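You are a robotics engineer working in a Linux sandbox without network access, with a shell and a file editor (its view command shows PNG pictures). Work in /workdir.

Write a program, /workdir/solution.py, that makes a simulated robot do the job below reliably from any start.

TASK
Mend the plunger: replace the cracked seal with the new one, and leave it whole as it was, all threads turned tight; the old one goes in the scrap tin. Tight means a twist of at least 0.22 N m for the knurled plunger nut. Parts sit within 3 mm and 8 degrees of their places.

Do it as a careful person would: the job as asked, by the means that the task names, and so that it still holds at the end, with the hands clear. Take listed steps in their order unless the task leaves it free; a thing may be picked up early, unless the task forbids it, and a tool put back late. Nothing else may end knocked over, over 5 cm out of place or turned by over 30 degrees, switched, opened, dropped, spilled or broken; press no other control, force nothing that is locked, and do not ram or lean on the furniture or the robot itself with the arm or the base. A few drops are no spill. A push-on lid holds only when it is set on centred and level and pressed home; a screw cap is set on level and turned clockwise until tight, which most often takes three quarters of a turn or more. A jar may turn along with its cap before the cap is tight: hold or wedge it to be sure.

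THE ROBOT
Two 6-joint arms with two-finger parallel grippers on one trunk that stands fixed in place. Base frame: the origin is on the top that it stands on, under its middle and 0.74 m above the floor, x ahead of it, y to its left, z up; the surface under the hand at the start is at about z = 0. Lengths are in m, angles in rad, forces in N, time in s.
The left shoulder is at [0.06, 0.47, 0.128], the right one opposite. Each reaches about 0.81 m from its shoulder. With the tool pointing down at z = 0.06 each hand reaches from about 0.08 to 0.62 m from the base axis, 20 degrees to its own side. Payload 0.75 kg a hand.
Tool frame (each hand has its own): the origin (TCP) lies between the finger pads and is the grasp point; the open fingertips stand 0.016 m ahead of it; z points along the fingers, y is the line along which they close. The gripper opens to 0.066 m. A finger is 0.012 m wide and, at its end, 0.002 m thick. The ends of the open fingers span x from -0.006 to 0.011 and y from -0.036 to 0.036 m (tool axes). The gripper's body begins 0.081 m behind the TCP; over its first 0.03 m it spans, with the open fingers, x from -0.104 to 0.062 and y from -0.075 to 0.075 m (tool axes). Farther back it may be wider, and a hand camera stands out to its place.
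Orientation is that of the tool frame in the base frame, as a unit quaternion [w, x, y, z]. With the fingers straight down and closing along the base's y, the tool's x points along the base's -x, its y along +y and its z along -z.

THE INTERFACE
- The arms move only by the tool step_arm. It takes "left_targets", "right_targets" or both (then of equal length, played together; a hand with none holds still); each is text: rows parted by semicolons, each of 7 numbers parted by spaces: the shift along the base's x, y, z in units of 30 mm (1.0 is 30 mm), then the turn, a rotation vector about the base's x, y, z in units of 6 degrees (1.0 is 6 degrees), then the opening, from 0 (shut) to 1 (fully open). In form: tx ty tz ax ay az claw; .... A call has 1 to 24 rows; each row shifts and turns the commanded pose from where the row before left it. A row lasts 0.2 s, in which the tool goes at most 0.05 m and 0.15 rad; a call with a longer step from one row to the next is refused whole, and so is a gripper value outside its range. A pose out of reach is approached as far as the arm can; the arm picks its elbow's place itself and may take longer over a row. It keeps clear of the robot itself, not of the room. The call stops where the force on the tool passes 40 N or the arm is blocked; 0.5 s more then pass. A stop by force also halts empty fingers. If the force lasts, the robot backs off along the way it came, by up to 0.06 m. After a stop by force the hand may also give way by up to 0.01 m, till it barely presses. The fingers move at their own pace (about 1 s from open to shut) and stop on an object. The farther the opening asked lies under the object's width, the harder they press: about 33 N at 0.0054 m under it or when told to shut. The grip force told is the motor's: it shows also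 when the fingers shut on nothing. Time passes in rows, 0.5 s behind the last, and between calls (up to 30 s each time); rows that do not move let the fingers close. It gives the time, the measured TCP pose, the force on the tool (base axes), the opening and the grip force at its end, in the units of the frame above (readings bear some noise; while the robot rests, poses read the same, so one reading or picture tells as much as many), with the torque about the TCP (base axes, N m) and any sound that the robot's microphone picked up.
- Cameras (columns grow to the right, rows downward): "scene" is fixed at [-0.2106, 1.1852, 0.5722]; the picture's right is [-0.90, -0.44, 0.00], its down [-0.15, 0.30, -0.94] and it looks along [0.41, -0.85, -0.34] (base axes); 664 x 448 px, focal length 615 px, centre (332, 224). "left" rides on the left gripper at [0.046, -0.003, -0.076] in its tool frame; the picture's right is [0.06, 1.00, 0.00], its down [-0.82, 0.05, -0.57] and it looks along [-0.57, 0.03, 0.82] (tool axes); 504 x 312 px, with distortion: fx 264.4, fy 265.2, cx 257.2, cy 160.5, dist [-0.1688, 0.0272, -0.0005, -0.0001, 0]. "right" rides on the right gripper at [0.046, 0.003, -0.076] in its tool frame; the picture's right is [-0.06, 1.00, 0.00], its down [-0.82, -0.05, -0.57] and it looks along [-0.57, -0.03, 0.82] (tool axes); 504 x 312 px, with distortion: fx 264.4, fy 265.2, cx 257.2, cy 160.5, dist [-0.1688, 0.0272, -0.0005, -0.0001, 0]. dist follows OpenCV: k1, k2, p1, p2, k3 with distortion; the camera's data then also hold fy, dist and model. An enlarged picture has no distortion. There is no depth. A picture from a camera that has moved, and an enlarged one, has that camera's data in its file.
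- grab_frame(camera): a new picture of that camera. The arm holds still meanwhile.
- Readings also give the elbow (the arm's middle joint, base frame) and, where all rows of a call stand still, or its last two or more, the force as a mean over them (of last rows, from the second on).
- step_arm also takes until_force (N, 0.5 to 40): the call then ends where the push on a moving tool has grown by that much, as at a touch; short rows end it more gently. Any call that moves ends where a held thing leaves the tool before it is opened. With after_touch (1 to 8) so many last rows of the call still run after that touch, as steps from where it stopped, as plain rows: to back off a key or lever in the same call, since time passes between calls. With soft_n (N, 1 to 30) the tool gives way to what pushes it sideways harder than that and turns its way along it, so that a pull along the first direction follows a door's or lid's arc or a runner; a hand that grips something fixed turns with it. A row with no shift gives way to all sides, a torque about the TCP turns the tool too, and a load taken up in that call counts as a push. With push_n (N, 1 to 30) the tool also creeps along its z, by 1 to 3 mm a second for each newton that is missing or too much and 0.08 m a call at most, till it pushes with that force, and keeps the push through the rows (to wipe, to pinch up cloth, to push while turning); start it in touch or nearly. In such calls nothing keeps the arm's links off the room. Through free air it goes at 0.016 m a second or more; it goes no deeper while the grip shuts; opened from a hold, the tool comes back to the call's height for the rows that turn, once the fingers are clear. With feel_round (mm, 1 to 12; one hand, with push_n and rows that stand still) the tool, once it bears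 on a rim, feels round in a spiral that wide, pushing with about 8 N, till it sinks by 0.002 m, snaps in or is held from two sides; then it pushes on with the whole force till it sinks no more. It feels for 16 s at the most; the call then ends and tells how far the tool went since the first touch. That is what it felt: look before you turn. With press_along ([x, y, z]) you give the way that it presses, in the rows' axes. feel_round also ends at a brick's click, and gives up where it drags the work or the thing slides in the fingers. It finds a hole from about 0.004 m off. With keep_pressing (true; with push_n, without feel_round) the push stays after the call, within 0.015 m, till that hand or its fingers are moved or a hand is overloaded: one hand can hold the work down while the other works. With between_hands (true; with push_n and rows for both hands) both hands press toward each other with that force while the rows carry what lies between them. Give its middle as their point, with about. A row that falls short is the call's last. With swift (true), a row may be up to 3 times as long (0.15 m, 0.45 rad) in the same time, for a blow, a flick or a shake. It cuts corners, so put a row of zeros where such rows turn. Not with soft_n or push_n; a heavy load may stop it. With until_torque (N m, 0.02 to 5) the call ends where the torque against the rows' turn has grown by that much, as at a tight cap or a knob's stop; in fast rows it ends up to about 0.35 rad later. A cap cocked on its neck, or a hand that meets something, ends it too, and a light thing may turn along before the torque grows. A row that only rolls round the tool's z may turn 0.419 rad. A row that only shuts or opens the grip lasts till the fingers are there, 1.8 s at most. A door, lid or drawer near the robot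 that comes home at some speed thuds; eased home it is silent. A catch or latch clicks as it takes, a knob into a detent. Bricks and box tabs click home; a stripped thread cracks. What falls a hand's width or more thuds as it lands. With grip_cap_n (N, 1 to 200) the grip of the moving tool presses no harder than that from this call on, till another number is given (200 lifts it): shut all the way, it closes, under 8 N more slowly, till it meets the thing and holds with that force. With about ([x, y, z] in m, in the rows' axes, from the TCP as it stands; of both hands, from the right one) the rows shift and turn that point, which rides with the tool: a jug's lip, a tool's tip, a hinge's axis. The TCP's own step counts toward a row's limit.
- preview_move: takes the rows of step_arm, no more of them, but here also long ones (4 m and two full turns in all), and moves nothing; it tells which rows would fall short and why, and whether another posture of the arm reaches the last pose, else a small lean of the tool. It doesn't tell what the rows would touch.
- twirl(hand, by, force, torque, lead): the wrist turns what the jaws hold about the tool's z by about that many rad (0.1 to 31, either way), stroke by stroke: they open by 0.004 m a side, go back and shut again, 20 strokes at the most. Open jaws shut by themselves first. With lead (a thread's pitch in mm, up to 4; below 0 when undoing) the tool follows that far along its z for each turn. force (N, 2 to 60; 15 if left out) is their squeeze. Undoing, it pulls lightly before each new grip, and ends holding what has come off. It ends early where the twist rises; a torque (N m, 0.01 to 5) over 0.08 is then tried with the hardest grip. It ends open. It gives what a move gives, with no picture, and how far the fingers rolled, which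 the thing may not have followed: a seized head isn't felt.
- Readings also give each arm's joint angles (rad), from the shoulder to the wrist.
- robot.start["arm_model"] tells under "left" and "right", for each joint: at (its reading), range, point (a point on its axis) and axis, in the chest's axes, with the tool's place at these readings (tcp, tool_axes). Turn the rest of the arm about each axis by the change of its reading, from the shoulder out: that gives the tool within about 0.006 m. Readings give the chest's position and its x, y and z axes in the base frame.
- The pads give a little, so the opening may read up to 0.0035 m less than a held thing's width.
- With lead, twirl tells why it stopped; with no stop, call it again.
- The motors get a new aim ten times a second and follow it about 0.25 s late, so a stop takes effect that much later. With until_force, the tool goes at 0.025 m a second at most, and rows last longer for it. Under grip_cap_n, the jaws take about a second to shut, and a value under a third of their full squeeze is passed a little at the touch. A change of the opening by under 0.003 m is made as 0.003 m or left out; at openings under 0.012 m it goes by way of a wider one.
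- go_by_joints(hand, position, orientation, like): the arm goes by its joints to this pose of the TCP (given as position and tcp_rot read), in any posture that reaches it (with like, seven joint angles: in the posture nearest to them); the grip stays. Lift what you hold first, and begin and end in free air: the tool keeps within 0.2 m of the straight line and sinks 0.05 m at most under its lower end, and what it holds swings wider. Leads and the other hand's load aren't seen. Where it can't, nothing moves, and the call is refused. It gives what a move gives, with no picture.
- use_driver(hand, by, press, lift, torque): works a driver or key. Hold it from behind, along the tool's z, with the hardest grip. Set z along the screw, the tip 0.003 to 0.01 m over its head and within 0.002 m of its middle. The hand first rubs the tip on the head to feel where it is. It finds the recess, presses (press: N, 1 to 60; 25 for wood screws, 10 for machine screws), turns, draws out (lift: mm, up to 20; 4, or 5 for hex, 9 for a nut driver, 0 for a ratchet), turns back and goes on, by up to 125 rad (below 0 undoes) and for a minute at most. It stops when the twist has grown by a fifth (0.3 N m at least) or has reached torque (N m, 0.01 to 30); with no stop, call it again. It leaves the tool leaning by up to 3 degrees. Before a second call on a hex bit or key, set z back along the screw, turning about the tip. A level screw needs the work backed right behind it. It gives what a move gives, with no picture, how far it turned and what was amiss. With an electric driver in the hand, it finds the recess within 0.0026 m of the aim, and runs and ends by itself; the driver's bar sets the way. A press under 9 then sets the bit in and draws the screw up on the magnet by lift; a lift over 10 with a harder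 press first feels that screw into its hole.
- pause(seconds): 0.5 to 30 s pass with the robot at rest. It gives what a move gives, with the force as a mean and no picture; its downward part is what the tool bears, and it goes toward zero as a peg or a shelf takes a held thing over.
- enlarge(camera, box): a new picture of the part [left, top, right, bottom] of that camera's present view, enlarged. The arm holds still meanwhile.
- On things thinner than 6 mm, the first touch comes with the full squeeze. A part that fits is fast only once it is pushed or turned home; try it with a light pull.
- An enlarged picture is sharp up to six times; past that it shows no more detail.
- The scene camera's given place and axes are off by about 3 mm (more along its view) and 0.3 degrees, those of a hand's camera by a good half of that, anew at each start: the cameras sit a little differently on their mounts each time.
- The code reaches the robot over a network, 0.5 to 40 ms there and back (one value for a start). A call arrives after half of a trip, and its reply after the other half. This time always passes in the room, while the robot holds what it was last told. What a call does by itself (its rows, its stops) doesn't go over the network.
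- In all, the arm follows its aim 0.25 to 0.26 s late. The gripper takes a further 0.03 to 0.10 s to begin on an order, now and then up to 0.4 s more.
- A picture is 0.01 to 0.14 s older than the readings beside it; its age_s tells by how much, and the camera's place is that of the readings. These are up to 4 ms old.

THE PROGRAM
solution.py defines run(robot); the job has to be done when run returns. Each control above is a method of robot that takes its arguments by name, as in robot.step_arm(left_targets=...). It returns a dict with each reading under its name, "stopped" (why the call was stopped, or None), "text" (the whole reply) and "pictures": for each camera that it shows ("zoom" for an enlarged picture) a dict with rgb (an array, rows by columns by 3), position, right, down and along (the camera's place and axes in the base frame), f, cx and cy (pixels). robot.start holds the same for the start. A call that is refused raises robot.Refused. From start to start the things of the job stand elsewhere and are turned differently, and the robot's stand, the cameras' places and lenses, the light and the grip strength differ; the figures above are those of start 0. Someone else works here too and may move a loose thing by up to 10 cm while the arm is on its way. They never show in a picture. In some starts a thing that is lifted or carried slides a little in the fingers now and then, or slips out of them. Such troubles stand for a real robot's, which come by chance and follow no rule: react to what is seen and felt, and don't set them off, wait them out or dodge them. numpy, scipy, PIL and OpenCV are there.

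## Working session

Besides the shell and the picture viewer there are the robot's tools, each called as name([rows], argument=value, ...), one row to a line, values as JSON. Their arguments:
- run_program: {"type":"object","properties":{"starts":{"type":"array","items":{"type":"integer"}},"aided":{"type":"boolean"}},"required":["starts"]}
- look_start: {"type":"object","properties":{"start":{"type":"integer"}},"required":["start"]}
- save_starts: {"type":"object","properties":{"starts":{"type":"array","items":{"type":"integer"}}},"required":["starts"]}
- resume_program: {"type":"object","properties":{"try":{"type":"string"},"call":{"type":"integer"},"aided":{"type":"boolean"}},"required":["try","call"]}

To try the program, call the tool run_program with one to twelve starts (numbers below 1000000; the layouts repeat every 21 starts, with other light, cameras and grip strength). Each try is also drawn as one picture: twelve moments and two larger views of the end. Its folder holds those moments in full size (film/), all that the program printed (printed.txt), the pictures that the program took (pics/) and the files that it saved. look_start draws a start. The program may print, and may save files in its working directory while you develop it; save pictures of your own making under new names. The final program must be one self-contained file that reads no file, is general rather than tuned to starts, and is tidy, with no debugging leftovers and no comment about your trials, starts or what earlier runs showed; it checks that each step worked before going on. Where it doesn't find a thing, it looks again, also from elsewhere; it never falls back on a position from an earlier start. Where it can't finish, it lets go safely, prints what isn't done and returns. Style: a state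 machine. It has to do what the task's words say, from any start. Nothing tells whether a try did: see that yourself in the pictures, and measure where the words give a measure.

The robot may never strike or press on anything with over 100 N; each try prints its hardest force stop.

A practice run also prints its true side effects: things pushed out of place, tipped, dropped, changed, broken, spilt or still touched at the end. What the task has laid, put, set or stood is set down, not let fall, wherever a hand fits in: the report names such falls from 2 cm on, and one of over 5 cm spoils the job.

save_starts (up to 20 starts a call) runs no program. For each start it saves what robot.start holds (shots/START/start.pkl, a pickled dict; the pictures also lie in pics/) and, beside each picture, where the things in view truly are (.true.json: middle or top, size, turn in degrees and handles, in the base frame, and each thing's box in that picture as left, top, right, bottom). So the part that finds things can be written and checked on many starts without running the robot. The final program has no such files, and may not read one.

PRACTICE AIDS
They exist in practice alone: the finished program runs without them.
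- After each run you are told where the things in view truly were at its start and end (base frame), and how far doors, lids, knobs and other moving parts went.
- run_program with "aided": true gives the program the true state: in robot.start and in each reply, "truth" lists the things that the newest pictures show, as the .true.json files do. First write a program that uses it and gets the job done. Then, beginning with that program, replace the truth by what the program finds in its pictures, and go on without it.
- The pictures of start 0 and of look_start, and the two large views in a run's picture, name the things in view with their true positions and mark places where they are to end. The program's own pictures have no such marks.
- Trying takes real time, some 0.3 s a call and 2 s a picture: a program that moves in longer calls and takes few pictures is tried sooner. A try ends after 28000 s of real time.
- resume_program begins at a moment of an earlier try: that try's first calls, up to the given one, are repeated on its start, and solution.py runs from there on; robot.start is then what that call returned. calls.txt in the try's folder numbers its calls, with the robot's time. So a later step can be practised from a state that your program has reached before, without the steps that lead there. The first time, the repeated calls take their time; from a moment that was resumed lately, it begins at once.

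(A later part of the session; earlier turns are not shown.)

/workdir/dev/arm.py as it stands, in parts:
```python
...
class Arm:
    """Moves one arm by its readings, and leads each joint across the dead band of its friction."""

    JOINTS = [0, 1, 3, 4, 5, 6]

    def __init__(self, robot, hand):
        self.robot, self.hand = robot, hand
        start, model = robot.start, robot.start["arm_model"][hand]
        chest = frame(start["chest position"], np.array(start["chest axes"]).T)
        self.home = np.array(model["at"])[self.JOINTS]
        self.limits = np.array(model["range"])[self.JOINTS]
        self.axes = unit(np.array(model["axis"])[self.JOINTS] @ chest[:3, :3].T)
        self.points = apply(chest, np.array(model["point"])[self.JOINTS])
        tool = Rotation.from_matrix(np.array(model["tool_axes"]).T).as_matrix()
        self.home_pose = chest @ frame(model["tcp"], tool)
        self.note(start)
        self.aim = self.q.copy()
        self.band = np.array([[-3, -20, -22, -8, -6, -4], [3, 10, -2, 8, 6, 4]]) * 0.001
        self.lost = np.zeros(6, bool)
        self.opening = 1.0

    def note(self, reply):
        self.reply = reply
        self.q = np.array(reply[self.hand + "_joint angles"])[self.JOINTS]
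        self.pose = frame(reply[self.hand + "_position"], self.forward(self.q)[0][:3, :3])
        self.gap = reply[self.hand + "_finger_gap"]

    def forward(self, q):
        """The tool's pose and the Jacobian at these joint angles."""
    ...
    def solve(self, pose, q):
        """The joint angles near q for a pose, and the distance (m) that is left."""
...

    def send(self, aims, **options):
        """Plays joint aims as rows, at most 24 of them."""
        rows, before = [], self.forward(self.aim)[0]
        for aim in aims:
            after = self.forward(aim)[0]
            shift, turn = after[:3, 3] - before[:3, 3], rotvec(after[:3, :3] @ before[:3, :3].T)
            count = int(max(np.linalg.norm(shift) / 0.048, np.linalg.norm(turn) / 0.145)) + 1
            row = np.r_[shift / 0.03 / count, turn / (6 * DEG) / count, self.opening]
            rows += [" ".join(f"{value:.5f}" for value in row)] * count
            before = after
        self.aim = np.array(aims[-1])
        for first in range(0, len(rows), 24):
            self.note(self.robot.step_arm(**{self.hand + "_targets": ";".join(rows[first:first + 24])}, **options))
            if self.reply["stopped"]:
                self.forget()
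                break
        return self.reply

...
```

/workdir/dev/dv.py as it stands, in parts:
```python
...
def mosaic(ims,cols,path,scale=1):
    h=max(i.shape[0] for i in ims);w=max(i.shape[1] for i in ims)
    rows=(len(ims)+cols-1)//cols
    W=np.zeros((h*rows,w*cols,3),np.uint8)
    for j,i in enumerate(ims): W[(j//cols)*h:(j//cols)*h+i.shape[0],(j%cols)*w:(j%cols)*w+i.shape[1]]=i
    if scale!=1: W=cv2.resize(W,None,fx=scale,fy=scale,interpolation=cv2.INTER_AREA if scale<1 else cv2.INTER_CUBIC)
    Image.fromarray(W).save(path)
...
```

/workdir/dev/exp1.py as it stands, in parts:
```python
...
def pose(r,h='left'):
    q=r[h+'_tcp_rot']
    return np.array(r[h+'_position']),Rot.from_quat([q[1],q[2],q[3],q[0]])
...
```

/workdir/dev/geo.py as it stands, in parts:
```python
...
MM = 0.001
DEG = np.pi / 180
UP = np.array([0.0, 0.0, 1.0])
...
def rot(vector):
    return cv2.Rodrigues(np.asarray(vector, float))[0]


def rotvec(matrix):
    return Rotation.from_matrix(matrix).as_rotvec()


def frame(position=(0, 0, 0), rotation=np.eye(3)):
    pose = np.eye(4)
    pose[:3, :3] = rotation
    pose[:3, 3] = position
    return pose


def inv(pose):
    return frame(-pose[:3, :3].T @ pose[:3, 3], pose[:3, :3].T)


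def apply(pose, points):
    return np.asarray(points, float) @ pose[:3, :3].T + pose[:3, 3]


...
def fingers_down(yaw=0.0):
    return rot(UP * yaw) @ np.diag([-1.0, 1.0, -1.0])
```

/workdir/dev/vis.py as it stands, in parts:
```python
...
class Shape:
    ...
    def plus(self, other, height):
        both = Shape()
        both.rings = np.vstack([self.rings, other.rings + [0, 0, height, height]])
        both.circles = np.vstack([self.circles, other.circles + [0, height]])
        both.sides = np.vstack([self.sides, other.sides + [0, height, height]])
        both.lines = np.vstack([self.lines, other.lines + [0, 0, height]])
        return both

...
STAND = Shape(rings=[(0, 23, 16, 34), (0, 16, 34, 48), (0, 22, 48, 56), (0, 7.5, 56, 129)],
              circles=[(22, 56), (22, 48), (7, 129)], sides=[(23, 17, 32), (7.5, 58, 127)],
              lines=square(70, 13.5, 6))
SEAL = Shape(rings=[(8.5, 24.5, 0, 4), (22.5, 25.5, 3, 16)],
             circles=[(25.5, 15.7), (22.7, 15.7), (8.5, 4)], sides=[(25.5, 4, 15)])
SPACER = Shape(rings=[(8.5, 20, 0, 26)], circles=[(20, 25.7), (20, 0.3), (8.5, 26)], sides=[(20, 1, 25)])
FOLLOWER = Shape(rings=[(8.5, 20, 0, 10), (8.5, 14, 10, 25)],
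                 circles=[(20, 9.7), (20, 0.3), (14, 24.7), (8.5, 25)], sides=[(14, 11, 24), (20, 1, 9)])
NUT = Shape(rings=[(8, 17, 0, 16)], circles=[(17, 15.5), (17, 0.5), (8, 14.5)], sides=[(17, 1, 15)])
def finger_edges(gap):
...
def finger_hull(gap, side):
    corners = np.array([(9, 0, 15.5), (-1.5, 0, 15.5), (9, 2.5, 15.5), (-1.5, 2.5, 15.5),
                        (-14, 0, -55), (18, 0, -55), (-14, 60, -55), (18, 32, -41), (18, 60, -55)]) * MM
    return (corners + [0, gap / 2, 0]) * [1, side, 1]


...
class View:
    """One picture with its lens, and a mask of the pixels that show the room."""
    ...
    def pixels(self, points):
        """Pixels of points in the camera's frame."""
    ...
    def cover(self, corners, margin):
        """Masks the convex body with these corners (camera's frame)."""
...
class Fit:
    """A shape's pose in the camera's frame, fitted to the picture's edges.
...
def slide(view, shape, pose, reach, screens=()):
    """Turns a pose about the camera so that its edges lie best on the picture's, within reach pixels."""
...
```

run_program(starts=[13], aided=true)

```text
start 13: the program ran to its end; ended at 80 s after 97 calls; force stops 0; side effects: none; picture: runs/005_start13/film.png
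truly, at the start (base frame, m): plunger stand middle [0.38, 0.04, 0.065], turned -76.0 degrees; seal middle [0.31, 0.233, 0.017], turned 32.0 degrees; brass spacer middle [0.38, 0.04, 0.073], turned -76.0 degrees; seal middle [0.38, 0.04, 0.094], turned -76.0 degrees; brass follower middle [0.38, 0.04, 0.102], turned -76.0 degrees; knurled plunger nut middle [0.38, 0.04, 0.123], turned -76.0 degrees; cracked seal middle [0.38, 0.04, 0.064], turned -76.0 degrees; scrap tin top [0.398, -0.151, 0.004], turned -95.0 degrees; scrap tin middle [0.398, -0.151, 0.018], turned -95.0 degrees; plunger parts board middle [0.333, 0.34, 0.008], turned -90.0 degrees; plunger leaflet middle [0.612, 0.082, 0.133], turned -90.0 degrees
truly, at the end (base frame, m): plunger stand middle [0.38, 0.04, 0.065], turned -76.0 degrees; seal middle [0.31, 0.233, 0.017], turned 32.0 degrees; brass spacer middle [0.38, 0.04, 0.073], turned -76.0 degrees; seal middle [0.38, 0.04, 0.094], turned -76.0 degrees; brass follower middle [0.38, 0.04, 0.102], turned -76.0 degrees; knurled plunger nut middle [0.38, 0.04, 0.123], turned -76.0 degrees; cracked seal middle [0.38, 0.04, 0.064], turned -76.0 degrees; scrap tin top [0.398, -0.151, 0.004], turned -95.0 degrees; plunger parts board middle [0.333, 0.34, 0.008], turned -90.0 degrees; filter bowl middle [0.321, 0.435, -0.162], turned -90.0 degrees; filter parts board middle [0.206, 0.35, -0.194], turned -90.0 degrees; scrap tin middle [0.398, -0.151, 0.018], turned -95.0 degrees; manifold board middle [0.544, 0.35, -0.165], turned -90.0 degrees; brown shorts middle [0.311, -0.532, 0.032], its own corners (two of the hem, then the upper outer ends) [[0.268, -0.493, 0.001], [0.288, -0.6, 0.001], [0.316, -0.611, 0.023], [0.225, -0.5, 0.001]], the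 middle of its top edge [0.324, -0.612, 0.051], 21% lying open; plunger leaflet middle [0.612, 0.082, 0.133], turned -90.0 degrees
 4.2 43.1 28.2 10.  11.1  7.2] 23.0
[-0.2 -0.8  1.2] [-0.6  0.2  0.8] [ 1.5 -2.1  0.6] [ 0.4 -0.8 -1.7]  | [ 6.2 40.8 18.6  7.6 13.7 11. ] 33.0
[-0.3 -0.2  0.8] [-0.3 -0.5 -0.8] [-0.1  1.6 -2. ] [-0.5  1.2 -0.7]  | [ 5.1 47.3 25.6  8.2 13.4 11. ] 30.0
[-1.1  0.8 -0.4] [ 1.  -1.7  0. ] [ 0.6 -0.7 -0.9] [0.5 0.5 0.2]  | [ 5.1 45.1 17.7  7.6  3.  12.6] 19.0
[-1.7 -0.5  0.5] [0.1 0.1 0.4]  | [ 8.2 40.4 10.5  8.2  4.  10.9] 27.0
[-1.8  0.1 -0.8] [0.1 0.1 0.6]  | [ 6.  48.8 30.   8.2 12.2 11.7] 32.0
[ 0.4  0.2 -0.7] [-0.2  0.3  0.2] [-0.1 -0.1  0.3]  | [ 5.6 50.  49.4  7.6 28.5  9.1] 33.0
[-0.4 -0.1 -0.1] [0.  0.1 0.9]  | [ 5.6 50.  45.   8.2 35.7  8.6] 26.0
[0.7 0.  4.6] [ 0.4 -2.1 -2.4] [ 1.2 -0.7  8.6] [ 1.5 -1.6  1. ]  | [ 5.  44.2 13.2 10.6  3.   8.6] 10.0
[ 0.  -0.4 -1.7] [-0.2 -0.5  0.2] [-0.2 -0.7  2.1] [-0.9  0.3  0.6]  | [ 6.6 48.9 17.6  5.   9.6  5.7] 10.0
[-0.4 -0.  -3.2] [ 0.4 -1.6  0.9] [ 0.8 -0.4  1.5] [-0.1  0.4  0.9]  | [ 7.9 47.8 16.3  3.6  9.7  6.7] 33.0
[-1.7  1.9 -3.1] [ 0.6  0.  -1.3] [-1.1  0.1 -5.9] [-0.3 -0.6  2.8]  | [ 8.1 46.5 11.3  3.6  3.   7.5] 9.0
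vertical
[ 0.4 -3.2  5.6] [-0.5 -0.2  0.7] [-0.1  1.  -0.2] [ 4.  -4.5  3.1]  | [ 7.5 44.8 30.3  5.  12.5 11.2] 21.0
[-1.8  0.9  0.5]  | [ 5.9 44.7 31.8  5.  22.3 15.9] 23.0
[-0.1  1.8 -2.5]  | [ 3.  44.8 22.9  5.  22.6 13.2] 7.0
[ 0.7  0.8 -0.7]  | [ 5.1 38.7 30.7  5.  30.5 13.2] 7.0
[-0.3 -0.2 -0.4]  | [ 4.7 41.8 21.4  5.  22.5 11.5] 6.0
[-0.7  0.4 -0.2]  | [ 4.7 46.4 16.6  5.  18.5 11.5] 7.0
[-1.9  0.1  3.3]  | [ 4.7 45.1  7.8  5.   3.  11.5] 8.0
[ 0.5 -0.1 -0.5]  | [ 5.3 47.9  8.3  6.3  6.1 10.1] 7.0
[-0.4 -0.2  0.3]  | [ 5.6 41.3 16.5  6.3 15.6 10.1] 8.0
[0.2 0.5 1.3]  | [ 6.6 41.3 12.1  4.9  8.9 10.1] 8.0
[-0.3 -0.3  0.1]  | [ 6.6 39.9 17.4  4.9 14.1 10.1] 7.0
[-1.7 -0.9 -1.3]  | [ 6.6 39.9 22.8  4.9 18.2 10.1] 7.0
[ 4.1 -0.4 10.5] [-1.3  2.4  0.5] [ 7.  -2.4  7.1] [1.7 1.1 0.5]  | [ 4.5 23.1 21.8 18.1 33.2  9.4] 13.0
[-2.2  0.6  0.9] [ 0.  -1.3 -1.1] [-4.9  0.6  1.4] [-0.9  1.  -0.7]  | [ 9.  27.2 14.9 18.1  7.4  6.3] 7.0
[-1.6  0.8 -1.4] [ 0.  -0.8  0.3] [ 0.7 -3.1  1.5] [1.  0.6 0.7]  | [ 3.  24.8 14.8 11.1  3.   6.3] 12.0
[ 0.1  1.1 -0.1] [-0.7 -1.4  0.2] [-0.2  0.2  0.2]  | [ 3.  25.  17.4  9.9  6.4  3. ] 7.0
[-0.1  0.8 -1.2] [ 0.2 -1.  -0.9] [-0.  -1.1  0.5] [-0.1  0.2  0.3]  | [ 3.9 23.6 18.9  5.6 10.6  3. ] 11.0
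[-0.4  0.4 -0.2] [-0.2  0.3  0.7] [-0.3  0.8 -0.4] [ 1.7 -0.8  0.8]  | [ 4.2 21.7 15.1  4.   6.7  5.1] 11.0
[ 0.2 -0.1 -0.9]  | [ 3.4 24.1 13.8  4.   6.7  5.1] 13.0
```

```bash
cd /workdir; cat $(ls -d runs/* | tail -1)/printed.txt | sed 's/  */ /g' | head -24
```

```text
[-12.2 15.3 -3.5] [-11.6 12.9 -11.8] [ -8.2 13.8 -11.2] [-10.3 13.7 -10.6] | [ 4.3 21.8 7.9 3. 32.4 8.9] 2.0
[ 0.4 0.5 -4.9] [-1. 1.9 -3.8] [ 1.7 -2.3 2.5] [ 1.4 -2.3 -0.6] | [ 5.2 30.5 6.9 6.2 17.1 12.3] 23.0
[-1.9 1.9 -0.5] [ 0.8 -0.6 -1. ] [-1.3 1.3 -2.5] [-1.1 0.4 -2.4] | [ 6.3 31.9 16. 8. 6.2 8.8] 13.0
[-0.3 0.4 -1.3] [-0.3 -0.8 -0.9] [-0.3 -0.8 -0.1] [-0.9 1.4 -3.2] | [ 6.1 32.6 16.6 8.6 6.4 7.4] 30.0
[-0.6 0.1 -1.7] [ 0.3 -0.4 -2.6] [-0.7 0.7 -1.6] [-0.6 0.4 -1.1] | [ 4.2 43.1 28.2 10. 11.1 7.2] 23.0
[-0.2 -0.8 1.2] [-0.6 0.2 0.8] [ 1.5 -2.1 0.6] [ 0.4 -0.8 -1.7] | [ 6.2 40.8 18.6 7.6 13.7 11. ] 33.0
[-0.3 -0.2 0.8] [-0.3 -0.5 -0.8] [-0.1 1.6 -2. ] [-0.5 1.2 -0.7] | [ 5.1 47.3 25.6 8.2 13.4 11. ] 30.0
[-1.1 0.8 -0.4] [ 1. -1.7 0. ] [ 0.6 -0.7 -0.9] [0.5 0.5 0.2] | [ 5.1 45.1 17.7 7.6 3. 12.6] 19.0
[-1.7 -0.5 0.5] [0.1 0.1 0.4] | [ 8.2 40.4 10.5 8.2 4. 10.9] 27.0
[-1.8 0.1 -0.8] [0.1 0.1 0.6] | [ 6. 48.8 30. 8.2 12.2 11.7] 32.0
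[ 0.4 0.2 -0.7] [-0.2 0.3 0.2] [-0.1 -0.1 0.3] | [ 5.6 50. 49.4 7.6 28.5 9.1] 33.0
[-0.4 -0.1 -0.1] [0. 0.1 0.9] | [ 5.6 50. 45. 8.2 35.7 8.6] 26.0
[0.7 0. 4.6] [ 0.4 -2.1 -2.4] [ 1.2 -0.7 8.6] [ 1.5 -1.6 1. ] | [ 5. 44.2 13.2 10.6 3. 8.6] 10.0
[ 0. -0.4 -1.7] [-0.2 -0.5 0.2] [-0.2 -0.7 2.1] [-0.9 0.3 0.6] | [ 6.6 48.9 17.6 5. 9.6 5.7] 10.0
[-0.4 -0. -3.2] [ 0.4 -1.6 0.9] [ 0.8 -0.4 1.5] [-0.1 0.4 0.9] | [ 7.9 47.8 16.3 3.6 9.7 6.7] 33.0
[-1.7 1.9 -3.1] [ 0.6 0. -1.3] [-1.1 0.1 -5.9] [-0.3 -0.6 2.8] | [ 8.1 46.5 11.3 3.6 3. 7.5] 9.0
vertical
[ 0.4 -3.2 5.6] [-0.5 -0.2 0.7] [-0.1 1. -0.2] [ 4. -4.5 3.1] | [ 7.5 44.8 30.3 5. 12.5 11.2] 21.0
[-1.8 0.9 0.5] | [ 5.9 44.7 31.8 5. 22.3 15.9] 23.0
[-0.1 1.8 -2.5] | [ 3. 44.8 22.9 5. 22.6 13.2] 7.0
[ 0.7 0.8 -0.7] | [ 5.1 38.7 30.7 5. 30.5 13.2] 7.0
[-0.3 -0.2 -0.4] | [ 4.7 41.8 21.4 5. 22.5 11.5] 6.0
[-0.7 0.4 -0.2] | [ 4.7 46.4 16.6 5. 18.5 11.5] 7.0
[-1.9 0.1 3.3] | [ 4.7 45.1 7.8 5. 3. 11.5] 8.0
```

```bash
cd /workdir; cat > /tmp/l.py <<'EOF'
import sys; sys.path.insert(0,'/workdir/dev')
from dv import *
np.set_printoptions(precision=0,suppress=True,linewidth=200)
L=pickle.load(open('runs/005_start13/log.pkl','rb'))
print(L[0][3]['text'])
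pa,pq=L[0][0],L[0][1]
for k,(a,q,b,r) in enumerate(L[:48]):
    print(k,r['time_s'],'daim',(a-pa)*1000,'dq',(q-pq)*1000,'lag',(a-q)*1000,[l for l in r['text'].split('\n') if not l.startswith(('left','right','chest','time'))]); pa,pq=a,q
EOF
python3 /tmp/l.py | sed 's/  */ /g;s/\. / /g;s/\.\]/]/g'
```

```text
time_s: 3.1
left_position: [0.3678, 0.0553, 0.2465]
left_tcp_rot: [0.005, 0.001, 1.0, -0.005]
left_contact_force: [3.6, -2.3, 4.0]
left_wrist_torque: [0.18, 0.22, -0.09]
left_finger_gap: 0.066
left_finger_force: 0.1
left_joint angles: [0.934, 0.745, 0.0, 0.347, -0.002, 2.037, 0.93]
left_elbow: [0.2069, 0.271, 0.308]
right_position: [0.2475, -0.2746, 0.3191]
right_tcp_rot: [-0.005, 0.0, 1.0, -0.006]
right_contact_force: [7.1, 9.3, 7.9]
right_wrist_torque: [-0.14, 0.03, -0.05]
right_finger_gap: 0.066
right_finger_force: 0.0
right_joint angles: [0.806, -0.239, 0.0, 1.522, 0.0, 1.876, 0.806]
right_elbow: [0.051, -0.4799, 0.4339]
left joints allow a turn about the tool's z of: [3.84, -2.094]
chest position: [0.0002, -0.0001, 0.1281]
chest axes: [[1.0, 0.0, 0.0], [0.0, 1.0, 0.0], [0.0, 0.0, 1.0]]
0 3.1 daim [0 0 0 0 0 0] dq [0 0 0 0 0 0] lag [ 0 1 -14 2 -2 5] []
1 3.8 daim [-5 23 0 9 0 0] dq [ -2 4 25 7 -19 2] lag [ -3 20 -39 4 17 3] []
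2 4.8 daim [ -2 -21 0 -16 -7 0] dq [ -2 1 -5 -10 -4 0] lag [ -3 -2 -34 -2 14 3] []
3 5.6 daim [ 4 0 0 12 11 0] dq [ 0 -10 17 10 -5 3] lag [ 1 8 -51 -1 31 -0] []
4 6.8 daim [ 1 -5 279 -7 -248 -8] dq [ 0 -19 262 -7 -231 -3] lag [ 2 22 -34 -1 13 -5] []
5 7.5 daim [ 0 5 -28 6 35 0] dq [ 2 3 -9 0 18 -3] lag [ 0 23 -53 4 30 -2] []
6 8.3 daim [ 0 0 -12 3 -19 0] dq [ 0 6 -33 2 -2 -2] lag [ 0 17 -33 5 13 -0] []
7 9.0 daim [ 0 -24 21 0 0 9] dq [ 0 0 14 0 -9 2] lag [ 0 -7 -26 5 22 7] []
8 9.7 daim [ -4 0 -12 0 23 0] dq [ 0 1 -12 0 34 6] lag [ -4 -8 -26 5 11 1] []
9 10.5 daim [ -1 0 0 0 -16 -11] dq [ -2 -3 8 3 -27 -8] lag [ -2 -5 -34 2 22 -2] []
10 11.2 daim [ 6 35 -7 -6 20 0] dq [ 0 7 -7 0 21 0] lag [ 4 23 -34 -3 21 -2] []
11 11.9 daim [ 0 -32 -5 -2 -9 0] dq [ 2 0 0 -3 -3 0] lag [ 2 -9 -39 -3 15 -2] []
12 12.7 daim [ 0 0 -6 0 -4 13] dq [ 2 0 0 -3 -5 7] lag [ -0 -9 -45 0 16 4] []
13 13.4 daim [-4 -2 -1 9 -2 0] dq [ 0 -2 -1 3 -6 3] lag [ -4 -9 -45 6 20 1] []
14 14.2 daim [ -2 36 -11 0 14 -8] dq [ 0 2 -4 2 6 0] lag [ -5 25 -52 4 27 -7] []
15 15.1 daim [ -1 -38 36 0 -10 -4] dq [-4 -5 19 0 -4 -8] lag [ -2 -8 -35 4 21 -3] []
16 16.0 daim [ -6 -8 11 0 -13 -6] dq [-7 1 0 3 -5 -6] lag [ -2 -17 -24 1 13 -3] []
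17 16.8 daim [ 6 -3 0 -8 -3 0] dq [ 2 -1 7 -3 -7 -1] lag [ 3 -18 -31 -4 17 -2] []
18 17.5 daim [ 0 -7 11 0 -2 0] dq [ 0 -11 14 0 -5 0] lag [ 3 -15 -34 -4 20 -2] []
19 18.2 daim [ 0 45 -33 0 14 0] dq [ 2 2 -5 -5 3 0] lag [ 1 29 -63 1 31 -2] []
20 19.0 daim [ 11 0 -10 9 6 20] dq [ 8 3 -17 8 9 10] lag [ 4 26 -56 1 29 8] []
21 19.8 daim [ 1 -43 31 -10 -13 0] dq [ 2 -3 7 -5 -2 7] lag [ 3 -15 -32 -4 18 1] []
22 20.7 daim [ -5 46 -26 0 0 0] dq [ 0 9 -14 -3 -2 0] lag [ -2 22 -44 -1 20 1] []
23 21.5 daim [ -1 -47 33 6 -6 0] dq [ 0 -6 14 1 -1 0] lag [ -4 -19 -25 4 15 1] []
24 22.2 daim [ 7 -22 43 3 -21 0] dq [ 4 -22 43 2 -23 3] lag [ -0 -18 -26 5 17 -2] []
25 23.0 daim [-4 43 0 0 0 0] dq [ 0 0 7 0 -3 0] lag [ -5 24 -33 5 20 -2] []
26 23.7 daim [ -1 -46 10 0 -5 0] dq [-4 0 2 2 3 -1] lag [ -2 -21 -25 3 12 -1] []
27 24.4 daim [ 5 48 -31 0 18 0] dq [ 0 1 -5 0 5 -2] lag [ 3 26 -51 3 26 1] []
28 25.2 daim [ -8 19 -44 0 17 -10] dq [ -3 20 -44 0 21 -4] lag [ -2 25 -51 3 21 -5] []
29 25.9 daim [ 0 3 -7 0 -10 0] dq [ 0 7 -14 1 -3 -1] lag [ -2 21 -43 2 14 -4] []
30 26.7 daim [ 0 -50 32 -8 -1 0] dq [ 0 -7 16 -3 -9 0] lag [ -2 -22 -27 -3 22 -4] []
31 27.4 daim [ 0 45 -23 0 13 0] dq [ 0 0 -5 -2 10 0] lag [ -2 23 -45 -1 24 -4] []
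32 28.1 daim [ -7 -53 32 8 -9 -8] dq [ -4 -11 17 2 -5 -9] lag [ -5 -19 -30 5 20 -3] []
33 28.9 daim [ -3 44 -17 0 0 0] dq [-3 4 -7 2 2 -2] lag [ -5 22 -41 3 18 -1] []
34 29.8 daim [ 10 32 -62 0 35 14] dq [ 3 22 -38 0 17 11] lag [ 2 32 -64 3 37 2] []
35 30.6 daim [ -9 10 -21 0 10 -12] dq [ -3 11 -25 0 14 0] lag [ -4 31 -60 3 33 -10] []
36 31.3 daim [ 0 -70 78 0 -40 -7] dq [ 0 -12 33 1 -17 -9] lag [ -4 -27 -15 2 9 -8] []
37 32.0 daim [ 8 -7 11 -8 -9 0] dq [ 2 -6 9 -3 -5 -3] lag [ 2 -28 -14 -2 5 -5] []
38 32.8 daim [ 0 -2 5 0 -5 13] dq [ 1 -1 2 -3 -4 7] lag [ 1 -29 -11 1 4 1] []
39 33.6 daim [ 6 -7 8 8 0 6] dq [ 5 -14 21 3 -10 6] lag [ 2 -22 -24 6 14 1] []
40 34.3 daim [ -7 49 -47 0 27 0] dq [-1 -2 -2 2 1 0] lag [ -4 29 -69 4 40 1] []
41 35.1 daim [0 3 0 0 3 0] dq [ 0 5 -21 0 14 0] lag [ -4 27 -48 4 29 1] []
42 35.8 daim [ 7 0 38 0 -32 0] dq [ 1 0 26 0 -24 2] lag [ 2 27 -36 4 21 -1] []
43 36.6 daim [ -7 -50 -38 0 20 0] dq [ -3 -2 -35 3 24 -2] lag [ -2 -21 -40 1 17 1] []
44 37.4 daim [ 7 51 26 -8 -10 0] dq [ 2 7 13 -2 -8 0] lag [ 3 23 -26 -5 15 1] []
45 38.2 daim [ -9 3 -19 -2 12 -14] dq [ -4 6 -4 -6 7 -10] lag [ -2 20 -41 -1 20 -3] []
46 39.0 daim [ -2 -44 0 11 1 0] dq [ 0 1 -9 3 7 -2] lag [ -4 -25 -32 6 15 -1] []
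47 39.8 daim [-1 -4 15 0 -8 8] dq [-1 -7 6 5 -7 4] lag [ -4 -22 -24 1 13 2] []
```

```bash
cd /workdir; cat > dev/exp3.py <<'EOF'
import pickle
np.set_printoptions(precision=0,suppress=True,linewidth=200)
def run(robot):
    robot.step_arm(right_targets=';'.join(['-0.1 -1 0 0 0 0 1']*5))
    A=Arm(robot,'left'); log=[]
    print(robot.preview_move(left_targets='0 0 -1 0 0 0 1')['text'])
    print(robot.preview_move(left_targets='0 -10 -1 0 0 0 1;0 -10 0 0 0 0 1')['text'])
    P=np.array([0.38,0.10,0.19])
    r=robot.go_by_joints(hand='left',position=list(P),orientation=[0,0,1,0],like=robot.start['left_joint angles'])
    A.note(r); A.aim=A.solve(frame(P,fingers_down()),A.q)[0]
    print(r['left_position'],(A.aim-A.q)*1000)
    def st(d,tag=''):
        q=A.q; r=A.send([A.aim+np.array(d)*0.001]); log.append((tag,A.aim.copy(),A.q.copy(),r))
    for i in range(3): st([0]*6,'still')
    for j,amp,n in [(1,5,6),(2,4,6),(4,3,5),(0,1.5,5),(3,3,5)]:
        e=np.eye(6)[j]
        for s in [1]*n+[0]*2+[-1]*2*n+[0]*2+[1]*n: st(e*amp*s,f'j{j}')
    pickle.dump(log,open('log.pkl','wb'))
EOF
cat dev/geo.py dev/arm.py dev/exp3.py > solution.py; cat > /tmp/l.py <<'EOF'
import sys,glob; sys.path.insert(0,'/workdir/dev')
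from dv import *
np.set_printoptions(precision=0,suppress=True,linewidth=200)
L=pickle.load(open(sorted(glob.glob('runs/*'))[-1]+'/log.pkl','rb'))
a0=L[0][1]
for tag in ['still','j1','j2','j4','j0','j3']:
    S=[l for l in L if l[0]==tag]
    j=int(tag[1]) if tag[0]=='j' else 1
    print(tag,'aim',np.array([(l[1]-a0)[j]*1000 for l in S]))
    for k in range(6):
        v=np.array([(l[2]-a0)[k]*1000 for l in S])
        print('  q',k,v if np.ptp(v)>1.5 else v[0].round())
EOF
```

```text
(no output)
```

run_program(starts=[13])

```text
start 13: the program ran to its end; ended at 100 s after 135 calls; force stops 0; side effects: none; picture: runs/006_start13/film.png
truly, at the start (base frame, m): plunger stand middle [0.38, 0.04, 0.065], turned -76.0 degrees; seal middle [0.31, 0.233, 0.017], turned 32.0 degrees; brass spacer middle [0.38, 0.04, 0.073], turned -76.0 degrees; seal middle [0.38, 0.04, 0.094], turned -76.0 degrees; brass follower middle [0.38, 0.04, 0.102], turned -76.0 degrees; knurled plunger nut middle [0.38, 0.04, 0.123], turned -76.0 degrees; cracked seal middle [0.38, 0.04, 0.064], turned -76.0 degrees; scrap tin top [0.398, -0.151, 0.004], turned -95.0 degrees; scrap tin middle [0.398, -0.151, 0.018], turned -95.0 degrees; plunger parts board middle [0.333, 0.34, 0.008], turned -90.0 degrees; plunger leaflet middle [0.612, 0.082, 0.133], turned -90.0 degrees
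truly, at the end (base frame, m): plunger stand middle [0.38, 0.04, 0.065], turned -76.0 degrees; seal middle [0.31, 0.233, 0.017], turned 32.0 degrees; brass spacer middle [0.38, 0.04, 0.073], turned -76.0 degrees; seal middle [0.38, 0.04, 0.094], turned -76.0 degrees; brass follower middle [0.38, 0.04, 0.102], turned -76.0 degrees; knurled plunger nut middle [0.38, 0.04, 0.123], turned -76.0 degrees; cracked seal middle [0.38, 0.04, 0.064], turned -76.0 degrees; scrap tin top [0.398, -0.151, 0.004], turned -95.0 degrees; plunger leaflet middle [0.612, 0.082, 0.133], turned -90.0 degrees; scrap tin middle [0.398, -0.151, 0.018], turned -95.0 degrees; plunger parts board middle [0.333, 0.34, 0.008], turned -90.0 degrees; brown shorts middle [0.311, -0.532, 0.032], its own corners (two of the hem, then the upper outer ends) [[0.268, -0.493, 0.001], [0.288, -0.6, 0.001], [0.316, -0.611, 0.023], [0.225, -0.5, 0.001]], the middle of its top edge [0.324, -0.612, 0.051], 21% lying open
every row is in reach
left hand would fall short: row 1, 2 (row 1: the arm is stretched; short by 0.193 m and 0.0 rad; no clear posture reaches the last pose from here)
[0.3773, 0.1019, 0.1842] [ -1.  -2. -13.   1.  -5.  -2.]
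```

```bash
cd /workdir; python3 /tmp/l.py | sed 's/  */ /g;s/\. / /g;s/\.\]/]/g'
```

```text
still aim [0 0 0]
 q 0 1.0
 q 1 8.0
 q 2 [8 6 6]
 q 3 1.0
 q 4 5.0
 q 5 2.0
j1 aim [ 5 10 15 20 25 30 30 30 25 20 15 10 5 -0 -5 -10 -15 -20 -25 -30 -30 -30 -25 -20 -15 -10 -5 -0]
 q 0 [ 1 1 1 1 1 1 1 1 -1 -1 1 1 -1 1 1 1 1 1 1 1 1 1 1 1 1 1 1 1]
 q 1 [ 9 15 16 27 29 36 36 37 37 37 37 37 37 36 36 36 32 29 16 15 13 13 13 13 13 13 13 13]
 q 2 [6 6 6 5 5 5 5 5 3 3 3 3 3 3 3 3 3 3 3 3 3 3 3 3 3 3 3 3]
 q 3 [ 1 1 1 1 1 1 1 1 1 -3 -3 1 -1 -1 -1 -1 -1 -1 -1 -1 -1 -1 -1 -3 1 -3 -1 -1]
 q 4 [-3 -2 -2 4 2 2 2 2 5 4 5 4 5 4 5 0 0 5 2 2 2 2 -2 0 0 -2 4 2]
 q 5 2.0
j2 aim [ 4 8 12 16 20 24 24 24 20 16 12 8 4 0 -4 -8 -12 -16 -20 -24 -24 -24 -20 -16 -12 -8 -4 0]
 q 0 [ 1 1 -1 1 1 1 1 1 1 1 1 1 1 1 1 1 1 1 1 1 1 1 1 1 1 1 1 1]
 q 1 [13 13 13 13 13 13 13 13 13 13 13 13 15 15 15 15 15 15 15 15 15 15 15 15 15 15 15 15]
 q 2 [ 5 6 12 13 22 26 26 26 26 24 24 13 10 5 -2 -2 -7 -9 -9 -11 -11 -13 -11 -13 -7 -6 -6 0]
 q 3 [-1 -1 -1 -1 -1 -1 -1 -1 -1 1 1 -1 -1 -3 1 -3 -3 1 -1 -1 -1 -1 -1 -1 -1 1 1 1]
 q 4 [ 2 4 -2 0 -2 0 0 0 0 0 0 5 5 7 7 4 5 5 0 0 0 0 -3 0 -2 -2 4 2]
 q 5 2.0
j4 aim [ 3 6 9 12 15 15 15 12 9 6 3 0 -3 -6 -9 -12 -15 -15 -15 -12 -9 -6 -3 0]
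 q 0 -1.0
 q 1 15.0
 q 2 [3 6 6 6 5 5 5 5 5 5 5 5 1 3 3 1 1 1 1 1 1 1 1 1]
 q 3 [ 1 1 1 1 1 1 1 1 -1 -3 -1 -1 -1 -3 -3 -3 -1 -1 -1 -1 -1 1 1 1]
 q 4 [ 2 0 0 12 14 14 14 14 11 9 7 7 7 -3 -5 -5 -5 -5 -5 -7 -7 -7 -7 4]
 q 5 2.0
j0 aim [ 1 3 4 6 7 7 7 6 4 3 1 0 -1 -3 -4 -6 -7 -7 -7 -6 -4 -3 -1 0]
 q 0 [-1 -1 1 1 2 2 2 2 2 2 2 2 -1 -3 -3 -5 -6 -6 -8 -8 -8 -8 -6 -5]
 q 1 16.0
 q 2 [1 1 1 3 5 5 5 6 6 6 6 6 5 5 5 5 5 5 5 5 5 5 5 5]
 q 3 [ 1 1 2 2 2 2 2 2 2 2 2 -1 1 1 1 -3 -1 -1 -1 -1 -1 -1 1 1]
 q 4 [ 5 5 2 0 -2 -2 -2 -2 -2 -3 -3 4 4 4 4 4 4 2 2 2 2 2 2 2]
 q 5 [ 2 2 -0 -0 -0 -0 -0 -0 -0 -2 -2 2 -0 -2 -2 2 -0 -0 -0 -0 -0 -0 -0 2]
j3 aim [ 3 6 9 12 15 15 15 12 9 6 3 -0 -3 -6 -9 -12 -15 -15 -15 -12 -9 -6 -3 -0]
 q 0 [-3 -1 -1 -1 -1 -1 -1 -1 -1 -1 -1 -1 -1 -1 -1 -1 -1 -1 -1 -1 -1 -1 -1 -1]
 q 1 [16 16 16 16 16 16 16 18 16 16 18 18 18 18 18 16 18 18 18 18 18 18 18 18]
 q 2 5.0
 q 3 [ 1 2 2 11 11 11 11 11 9 8 4 4 4 -1 -6 -6 -11 -11 -11 -11 -11 -10 -10 1]
 q 4 [ 2 2 2 2 2 2 2 2 0 -2 0 0 0 -2 0 -2 4 4 4 4 4 4 4 4]
 q 5 2.0
```

```bash
cd /workdir; python3 - <<'EOF'
s=open('dev/arm.py').read()
s=s[:s.index('    def send(')]
s=s.replace("""        self.aim = self.q.copy()
        self.band = np.array([[-3, -20, -22, -8, -6, -4], [3, 10, -2, 8, 6, 4]]) * 0.001
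        self.lost = np.zeros(6, bool)
""","""        self.lead = np.zeros(6)
""")
s=s.replace("""    JOINTS = [0, 1, 3, 4, 5, 6]
""","""    JOINTS = [0, 1, 3, 4, 5, 6]
    SAG = np.array([0, -7, -6, 0, 0, 0]) * 0.001
    SLACK = np.array([0.8, 1.5, 1.5, 1.5, 1.5, 4.0]) * 0.001
""")
s+='''    def band(self):
        """Half the dead band of each joint, on the safe side; the shoulder's grows with the reach."""
        reach = np.linalg.norm(self.pose[:2, 3] - self.points[0, :2])
        return np.array([2.2, 37 * reach, 5.5, 4, 4, 3]) * 0.001

    def send(self, aims, free=True, **options):
        """Plays joint aims as rows. What the aim then leads the joints by is kept in lead."""
        rows, before = [], self.forward(self.q + self.SAG + self.lead)[0]
        for aim in aims:
            after = self.forward(aim + self.SAG)[0]
            shift, turn = after[:3, 3] - before[:3, 3], rotvec(after[:3, :3] @ before[:3, :3].T)
            count = int(max(np.linalg.norm(shift) / 0.048, np.linalg.norm(turn) / 0.145)) + 1
            row = np.r_[shift / 0.03 / count, turn / (6 * DEG) / count, self.opening]
            rows += [" ".join(f"{value:.5f}" for value in row)] * count
            before = after
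        for first in range(0, len(rows), 24):
            self.note(self.robot.step_arm(**{self.hand + "_targets": ";".join(rows[first:first + 24])}, **options))
            if self.reply["stopped"]:
                break
        self.lead = np.zeros(6) if self.reply["stopped"] else aims[-1] - self.q
        if free:
            self.lead = np.clip(self.lead, -self.band(), self.band())
        return self.reply

    def follow(self, path, **options):
        """Drives the joints through a path, each aimed ahead by its dead band in the way it goes."""
        resting, aim, aims, band = self.q, self.q + self.lead, [], self.band()
        aim = np.clip(aim, self.q - band, self.q + band)
        for q in path:
            driven = np.abs(q - resting) > self.SLACK
            aim = np.where(driven, q + np.sign(q - resting) * band, aim)
            resting = np.where(driven, q, resting)
            aims.append(aim)
        return self.send(aims, **options)

    def move(self, goal, pace=0.03, **options):
        """Goes straight to a pose, as the arm reads it, at pace m a row."""
        start = self.pose
        shift, turn = goal[:3, 3] - start[:3, 3], rotvec(goal[:3, :3] @ start[:3, :3].T)
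        count = int(max(np.linalg.norm(shift) / pace, np.linalg.norm(turn) / 0.11)) + 1
        origin, path = self.forward(self.q)[0][:3, 3], [self.q]
        for part in np.arange(1, count + 1) / count:
            path.append(self.solve(frame(origin + shift * part, rot(turn * part) @ start[:3, :3]), path[-1])[0])
        return self.follow(path[1:], **options)

    def miss(self, goal):
        return np.r_[goal[:3, 3] - self.pose[:3, 3], rotvec(goal[:3, :3] @ self.pose[:3, :3].T)]

    def settle(self, goal, across=0.5 * MM, height=1.2 * MM, tries=8):
        """Trims the pose in free air, mostly with the light joints, till it is that near the goal."""
        for _ in range(tries):
            miss = self.miss(goal)
            if np.hypot(*miss[:2]) < across and abs(miss[2]) < height and np.linalg.norm(miss[3:]) < 0.8 * DEG:
                return True
            if np.linalg.norm(miss[:3]) > 5 * MM or np.linalg.norm(miss[3:]) > 0.8 * DEG:
                self.move(goal)
                continue
            ease = np.array([2, 10 if abs(miss[2]) > 0.8 * height else 0, 0, 10, 10, 10]) * 0.001
            scale = np.array([0.3 * MM, 0.3 * MM, 0.6 * MM, DEG, DEG, DEG])
            slopes = self.forward(self.q)[1] * ease / scale[:, None]
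            self.follow([self.q + ease * np.linalg.solve(slopes.T @ slopes + np.eye(6), slopes.T @ (miss / scale))])
        return False

    def grip(self, gap, **options):
        self.opening = float(np.clip(gap / 0.066, 0, 1))
        return self.send([self.q + self.lead], free=False, **options)
'''
open('dev/arm.py','w').write(s)
EOF
cat > dev/x.py <<'EOF'
import pickle
np.set_printoptions(precision=1,suppress=True,linewidth=200)
LOG=[]
def truth(r,name,k=0):
    T=[t for t in r['truth'] if t['name']==name and 'centre' in t]
    return T[k] if len(T)>k else None
def tell(r,*names):
    return ' '.join(f"{t['name'][-8:]}{t['centre']} y{t['yaw']} t{t['tilt']}" for t in r['truth'] if t['name'] in names and 'centre' in t)
def extra(r): return [l for l in r['text'].split('\n') if not l.startswith(('left_','right','chest','time','left joints'))]
class Hand(Arm):
    def __init__(self,robot,hand):
        super().__init__(robot,hand)
        v=View(robot.start['pictures'][hand])
        self.mount=Fit(v,finger_edges(self.gap),inv(v.pose)@self.pose,[.003,.003,.003,.002,.002,.002],12).pose
        self.E=np.eye(3); self.dp=np.zeros(3)
    def true(self): return frame(self.pose[:3,3]+self.dp,self.E@self.pose[:3,:3])
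    def read(self,T): return frame(T[:3,3]-self.dp,self.E.T@T[:3,:3])
    def look(self,tag,box=None):
        r=self.robot.enlarge(camera=self.hand,box=box) if box else self.robot.grab_frame(camera=self.hand)
        p=r['pictures']['zoom' if box else self.hand]; self.last=r
        v=View(p)
        for sd in (-1,1): v.cover(apply(self.mount,finger_hull(self.gap,sd)),2*v.focal[0]/264)
        LOG.append(dict(tag=tag,pic=p,pose=self.pose,gap=self.gap,mount=self.mount,E=self.E,dp=self.dp,truth=r.get('truth')))
        return v
    def sight(self,v,shape,W,reach=0):
        P=self.mount@inv(self.true())@W; k=v.focal[0]/264
        if reach: P=slide(v,shape,P,reach*k)
        f=Fit(v,shape,P,[.01,.01,.01,.06,.06,.06] if reach else [.003,.003,.003,.01,.01,.01],(8 if reach else 4)*k,pivot=(0,0,.1))
        if reach: f=Fit(v,shape,f.pose,[.01,.01,.01,.06,.06,.06],3*k,pivot=(0,0,.1))
        T=W@inv(f.pose)@self.mount
        self.E=T[:3,:3]@self.pose[:3,:3].T; self.dp=T[:3,3]-self.pose[:3,3]
        print('  sight dp',self.dp*1000,'E',rotvec(self.E)/DEG,round(f.support,2),f.count)
    def to(self,p,yaw=0,fine=True,pace=.03,**k):
        g=self.read(frame(p,fingers_down(yaw))); self.move(g,pace,**k); s=f'{self.miss(g)[:3]*1000}'
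        if fine:
            t=self.reply['time_s']; ok=self.settle(g); s+=f' -> {self.miss(g)[:3]*1000} {self.miss(g)[3:]/DEG} {ok} {round((self.reply["time_s"]-t)/.75)}'
        print('  to',np.array(p)*1000,s,self.reply['stopped'] or '')
def scene(robot,tag,P,half=0.06):
    v=View(robot.start['pictures']['scene']); Q=apply(inv(v.pose),np.array([P])); u=v.pixels(Q)[0]; h=half/Q[0,2]*v.focal[0]
    r=robot.enlarge(camera='scene',box=[int(u[0]-h),int(u[1]-h),int(u[0]+h),int(u[1]+h)]); LOG.append(dict(tag=tag,pic=r['pictures']['zoom'],truth=r.get('truth'))); return r
def stack(n):
    s=STAND
    for sh,z in [(SEAL,.056),(SPACER,.06),(SEAL,.086),(FOLLOWER,.09),(NUT,.115)][:n]: s=s.plus(sh,z)
    return s
BOX=[100,0,410,192]
def run(robot):
    try: main(robot)
    finally: pickle.dump(LOG,open('log.pkl','wb'))
EOF
cat > dev/exp4.py <<'EOF'
def main(robot):
    A=Hand(robot,'left')
    robot.step_arm(right_targets=';'.join(['-0.1 -1 0 0 0 0 1']*5))
    t=truth(robot.start,'plunger stand'); S=np.array([*t['centre'][:2],0]); W=frame(S,rot(UP*t['yaw']*DEG))
    A.to(S+[-0.05,0,.21],fine=False)
    A.sight(A.look('over'),stack(5),W,30)
    A.sight(A.look('overz',BOX),stack(5),W)
    A.to(S+[-0.03,0,.165],fine=False)
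    A.sight(A.look('nearz',BOX),stack(5),W)
    A.to(S+[0,0,.155])
    A.sight(A.look('abovez',BOX),stack(5),W)
    A.to(S+[0.0,0,.126],pace=.01)
    A.sight(A.look('atz',BOX),stack(5),W)
    A.to(S+[0.0,0,.126],pace=.01)
    r=A.grip(0); print(r['left_finger_gap'],r['left_finger_force'],A.true()[:3,3]*1000)
    A.look('grip',BOX); r=scene(robot,'grip',S+[0,0,.12]); print(tell(r,'knurled plunger nut','plunger stand'))
    for k in range(3):
        r=robot.twirl(hand='left',by=-6.28,force=30,lead=-2); A.note(r); print(extra(r),r['time_s'],r['left_finger_gap'],A.true()[:3,3]*1000,A.q,r['left_wrist_torque'])
        r=scene(robot,'tw',S+[0,0,.12]); print(tell(r,'knurled plunger nut','plunger stand'))
EOF
cat dev/geo.py dev/vis.py dev/arm.py dev/x.py dev/exp4.py > solution.py; cat > /tmp/show.py <<'EOF'
import sys,glob; sys.path.insert(0,'/workdir/dev')
from dv import *
d=sorted(glob.glob('/workdir/runs/*'))[-1] if sys.argv[1]=='-' else glob.glob(f'/workdir/runs/{sys.argv[1]}*')[0]
L=pickle.load(open(d+'/log.pkl','rb'))
print(' '.join(f"{i}:{l['tag']}" for i,l in enumerate(L)))
idx=[int(a) for a in sys.argv[3:]] or range(len(L))
ims=[]
for i in idx:
    im=L[i]['pic']['rgb'].copy()
    if im.shape[1]>520: im=cv2.resize(im,(464,313),interpolation=cv2.INTER_AREA)
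    cv2.putText(im,f"{i} {L[i]['tag']}",(4,14),0,0.5,(255,255,0)); ims.append(im)
mosaic(ims,int(sys.argv[2]),'/tmp/a.png')
EOF
```

```text
(no output)
```

run_program(starts=[12], aided=true)

```text
start 12: the program ran to its end; ended at 144 s after 33 calls; force stops 0; side effects: plunger nut is still touched; picture: runs/007_start12/film.png
truly, at the start (base frame, m): plunger stand middle [0.381, 0.123, 0.065], turned -97.0 degrees; seal middle [0.367, 0.441, 0.017], turned -112.0 degrees; brass spacer middle [0.381, 0.123, 0.073], turned -97.0 degrees; seal middle [0.381, 0.123, 0.094], turned -97.0 degrees; brass follower middle [0.381, 0.123, 0.102], turned -97.0 degrees; knurled plunger nut middle [0.381, 0.123, 0.123], turned -97.0 degrees; cracked seal middle [0.381, 0.123, 0.064], turned -97.0 degrees; scrap tin top [0.353, -0.104, 0.004], turned -84.0 degrees; scrap tin middle [0.353, -0.104, 0.018], turned -84.0 degrees; plunger parts board middle [0.333, 0.39, 0.008], turned -90.0 degrees; plunger leaflet middle [0.617, 0.125, 0.133], turned -89.0 degrees
truly, at the end (base frame, m): plunger stand middle [0.381, 0.123, 0.065], turned -97.0 degrees; seal middle [0.367, 0.441, 0.017], turned -112.0 degrees; brass spacer middle [0.381, 0.123, 0.073], turned -97.0 degrees; seal middle [0.381, 0.123, 0.094], turned -97.0 degrees; brass follower middle [0.381, 0.123, 0.103], turned -97.0 degrees; knurled plunger nut middle [0.381, 0.123, 0.124], turned 116.0 degrees; cracked seal middle [0.381, 0.123, 0.064], turned -97.0 degrees; scrap tin top [0.353, -0.104, 0.004], turned -84.0 degrees; plunger leaflet middle [0.617, 0.125, 0.133], turned -89.0 degrees; scrap tin middle [0.353, -0.104, 0.018], turned -84.0 degrees; plunger parts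 board middle [0.333, 0.39, 0.008], turned -90.0 degrees; brown shorts middle [0.311, -0.482, 0.032], its own corners (two of the hem, then the upper outer ends) [[0.268, -0.443, 0.001], [0.288, -0.55, 0.001], [0.316, -0.561, 0.023], [0.225, -0.45, 0.001]], the middle of its top edge [0.325, -0.562, 0.051], 21% lying open
  to [331. 123. 210.] [ 0.2 -1.8  3.6] 
  sight dp [-0.3  0.1  3.9] E [ 0.6  0.2 -2.5] 0.87 527
  sight dp [-0.2  0.   2.4] E [ 0.4  0.  -2.6] 0.89 526
  to [351. 123. 165.] [-1.1  1.1  0.2] 
  sight dp [-0.3  0.7  0.8] E [ 0.4 -0.4 -2.7] 0.87 495
  to [381. 123. 155.] [ 1.8 -0.7  5.3] -> [-0.2  0.3  0.4] [-0.5 -0.5 -0.1] True 2 
  sight dp [0.1 0.7 1. ] E [ 0.3 -0.1 -2.6] 0.89 420
  to [381. 123. 126.] [-3.2  0.7 -4.8] -> [ 0.2 -0.8 -0.7] [-0.1  0.6  0.3] False 8 
  sight dp [0.2 0.7 0.5] E [ 0.4 -0.1 -2.8] 0.83 412
  to [381. 123. 126.] [ 0.8  0.3 -0.4] -> [-0.1 -0.4  0.6] [-0.4 -0.   0.1] True 3 
0.0325 33.0 [380.7 122.8 125.2]
er stand[0.381, 0.123, 0.065] y-97.0 t0 nger nut[0.381, 0.123, 0.123] y-97.0 t0
['fingers rolled: -3.543', 'strokes: 7'] 84.5 0.0502 [381.  122.4 125.9] [0.8 0.4 1.3 0.  1.4 2.6] [0.18, 0.29, 0.06]
er stand[0.381, 0.123, 0.065] y-97.0 t0 nger nut[0.381, 0.123, 0.124] y100.0 t0
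['fingers rolled: -0.244', 'strokes: 3', 'stopped: the arm has no room for the strokes'] 113.5 0.0323 [380.7 123.6 125.5] [0.8 0.4 1.3 0.  1.4 3.1] [0.43, -0.01, -0.01]
er stand[0.381, 0.123, 0.065] y-97.0 t0 nger nut[0.381, 0.123, 0.124] y113.0 t0
['fingers rolled: -0.052', 'strokes: 3', 'stopped: the arm has no room for the strokes'] 143.5 0.033 [380.7 123.9 125.6] [0.8 0.4 1.3 0.  1.4 2.9] [-0.26, -0.15, -0.12]
er stand[0.381, 0.123, 0.065] y-97.0 t0 nger nut[0.381, 0.123, 0.124] y116.0 t0
```

```bash
cd /workdir; head -c 1200 $(ls -d runs/* | tail -1)/printed.txt; python3 /tmp/show.py - 3 1 3 4 5 6 9
```

```text
  to [331. 123. 210.] [ 0.2 -1.8  3.6] 
  sight dp [-0.3  0.1  3.9] E [ 0.6  0.2 -2.5] 0.87 527
  sight dp [-0.2  0.   2.4] E [ 0.4  0.  -2.6] 0.89 526
  to [351. 123. 165.] [-1.1  1.1  0.2] 
  sight dp [-0.3  0.7  0.8] E [ 0.4 -0.4 -2.7] 0.87 495
  to [381. 123. 155.] [ 1.8 -0.7  5.3] -> [-0.2  0.3  0.4] [-0.5 -0.5 -0.1] True 2 
  sight dp [0.1 0.7 1. ] E [ 0.3 -0.1 -2.6] 0.89 420
  to [381. 123. 126.] [-3.2  0.7 -4.8] -> [ 0.2 -0.8 -0.7] [-0.1  0.6  0.3] False 8 
  sight dp [0.2 0.7 0.5] E [ 0.4 -0.1 -2.8] 0.83 412
  to [381. 123. 126.] [ 0.8  0.3 -0.4] -> [-0.1 -0.4  0.6] [-0.4 -0.   0.1] True 3 
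0.0325 33.0 [380.7 122.8 125.2]
er stand[0.381, 0.123, 0.065] y-97.0 t0 nger nut[0.381, 0.123, 0.123] y-97.0 t0
['fingers rolled: -3.543', 'strokes: 7'] 84.5 0.0502 [381.  122.4 125.9] [0.8 0.4 1.3 0.  1.4 2.6] [0.18, 0.29, 0.06]
er stand[0.381, 0.123, 0.065] y-97.0 t0 nger nut[0.381, 0.123, 0.124] y100.0 t0
['fingers rolled: -0.244', 'strokes: 3', 'stopped: the arm has no room for the strokes'] 113.5 0.0323 [380.7 123.6 125.5] [0.8 0.4 1.3 0.  1.4 3.1] [0.43, -0.01, -0.01]
er stand[0.381, 0.123, 0.065] y-97.0 t0 nger nut[0.381, 0.123, 0.124] y113.0 t0
['fingers rolled: -0.052', 'stroke0:over 1:overz 2:nearz 3:abovez 4:atz 5:grip 6:grip 7:tw 8:tw 9:tw
```

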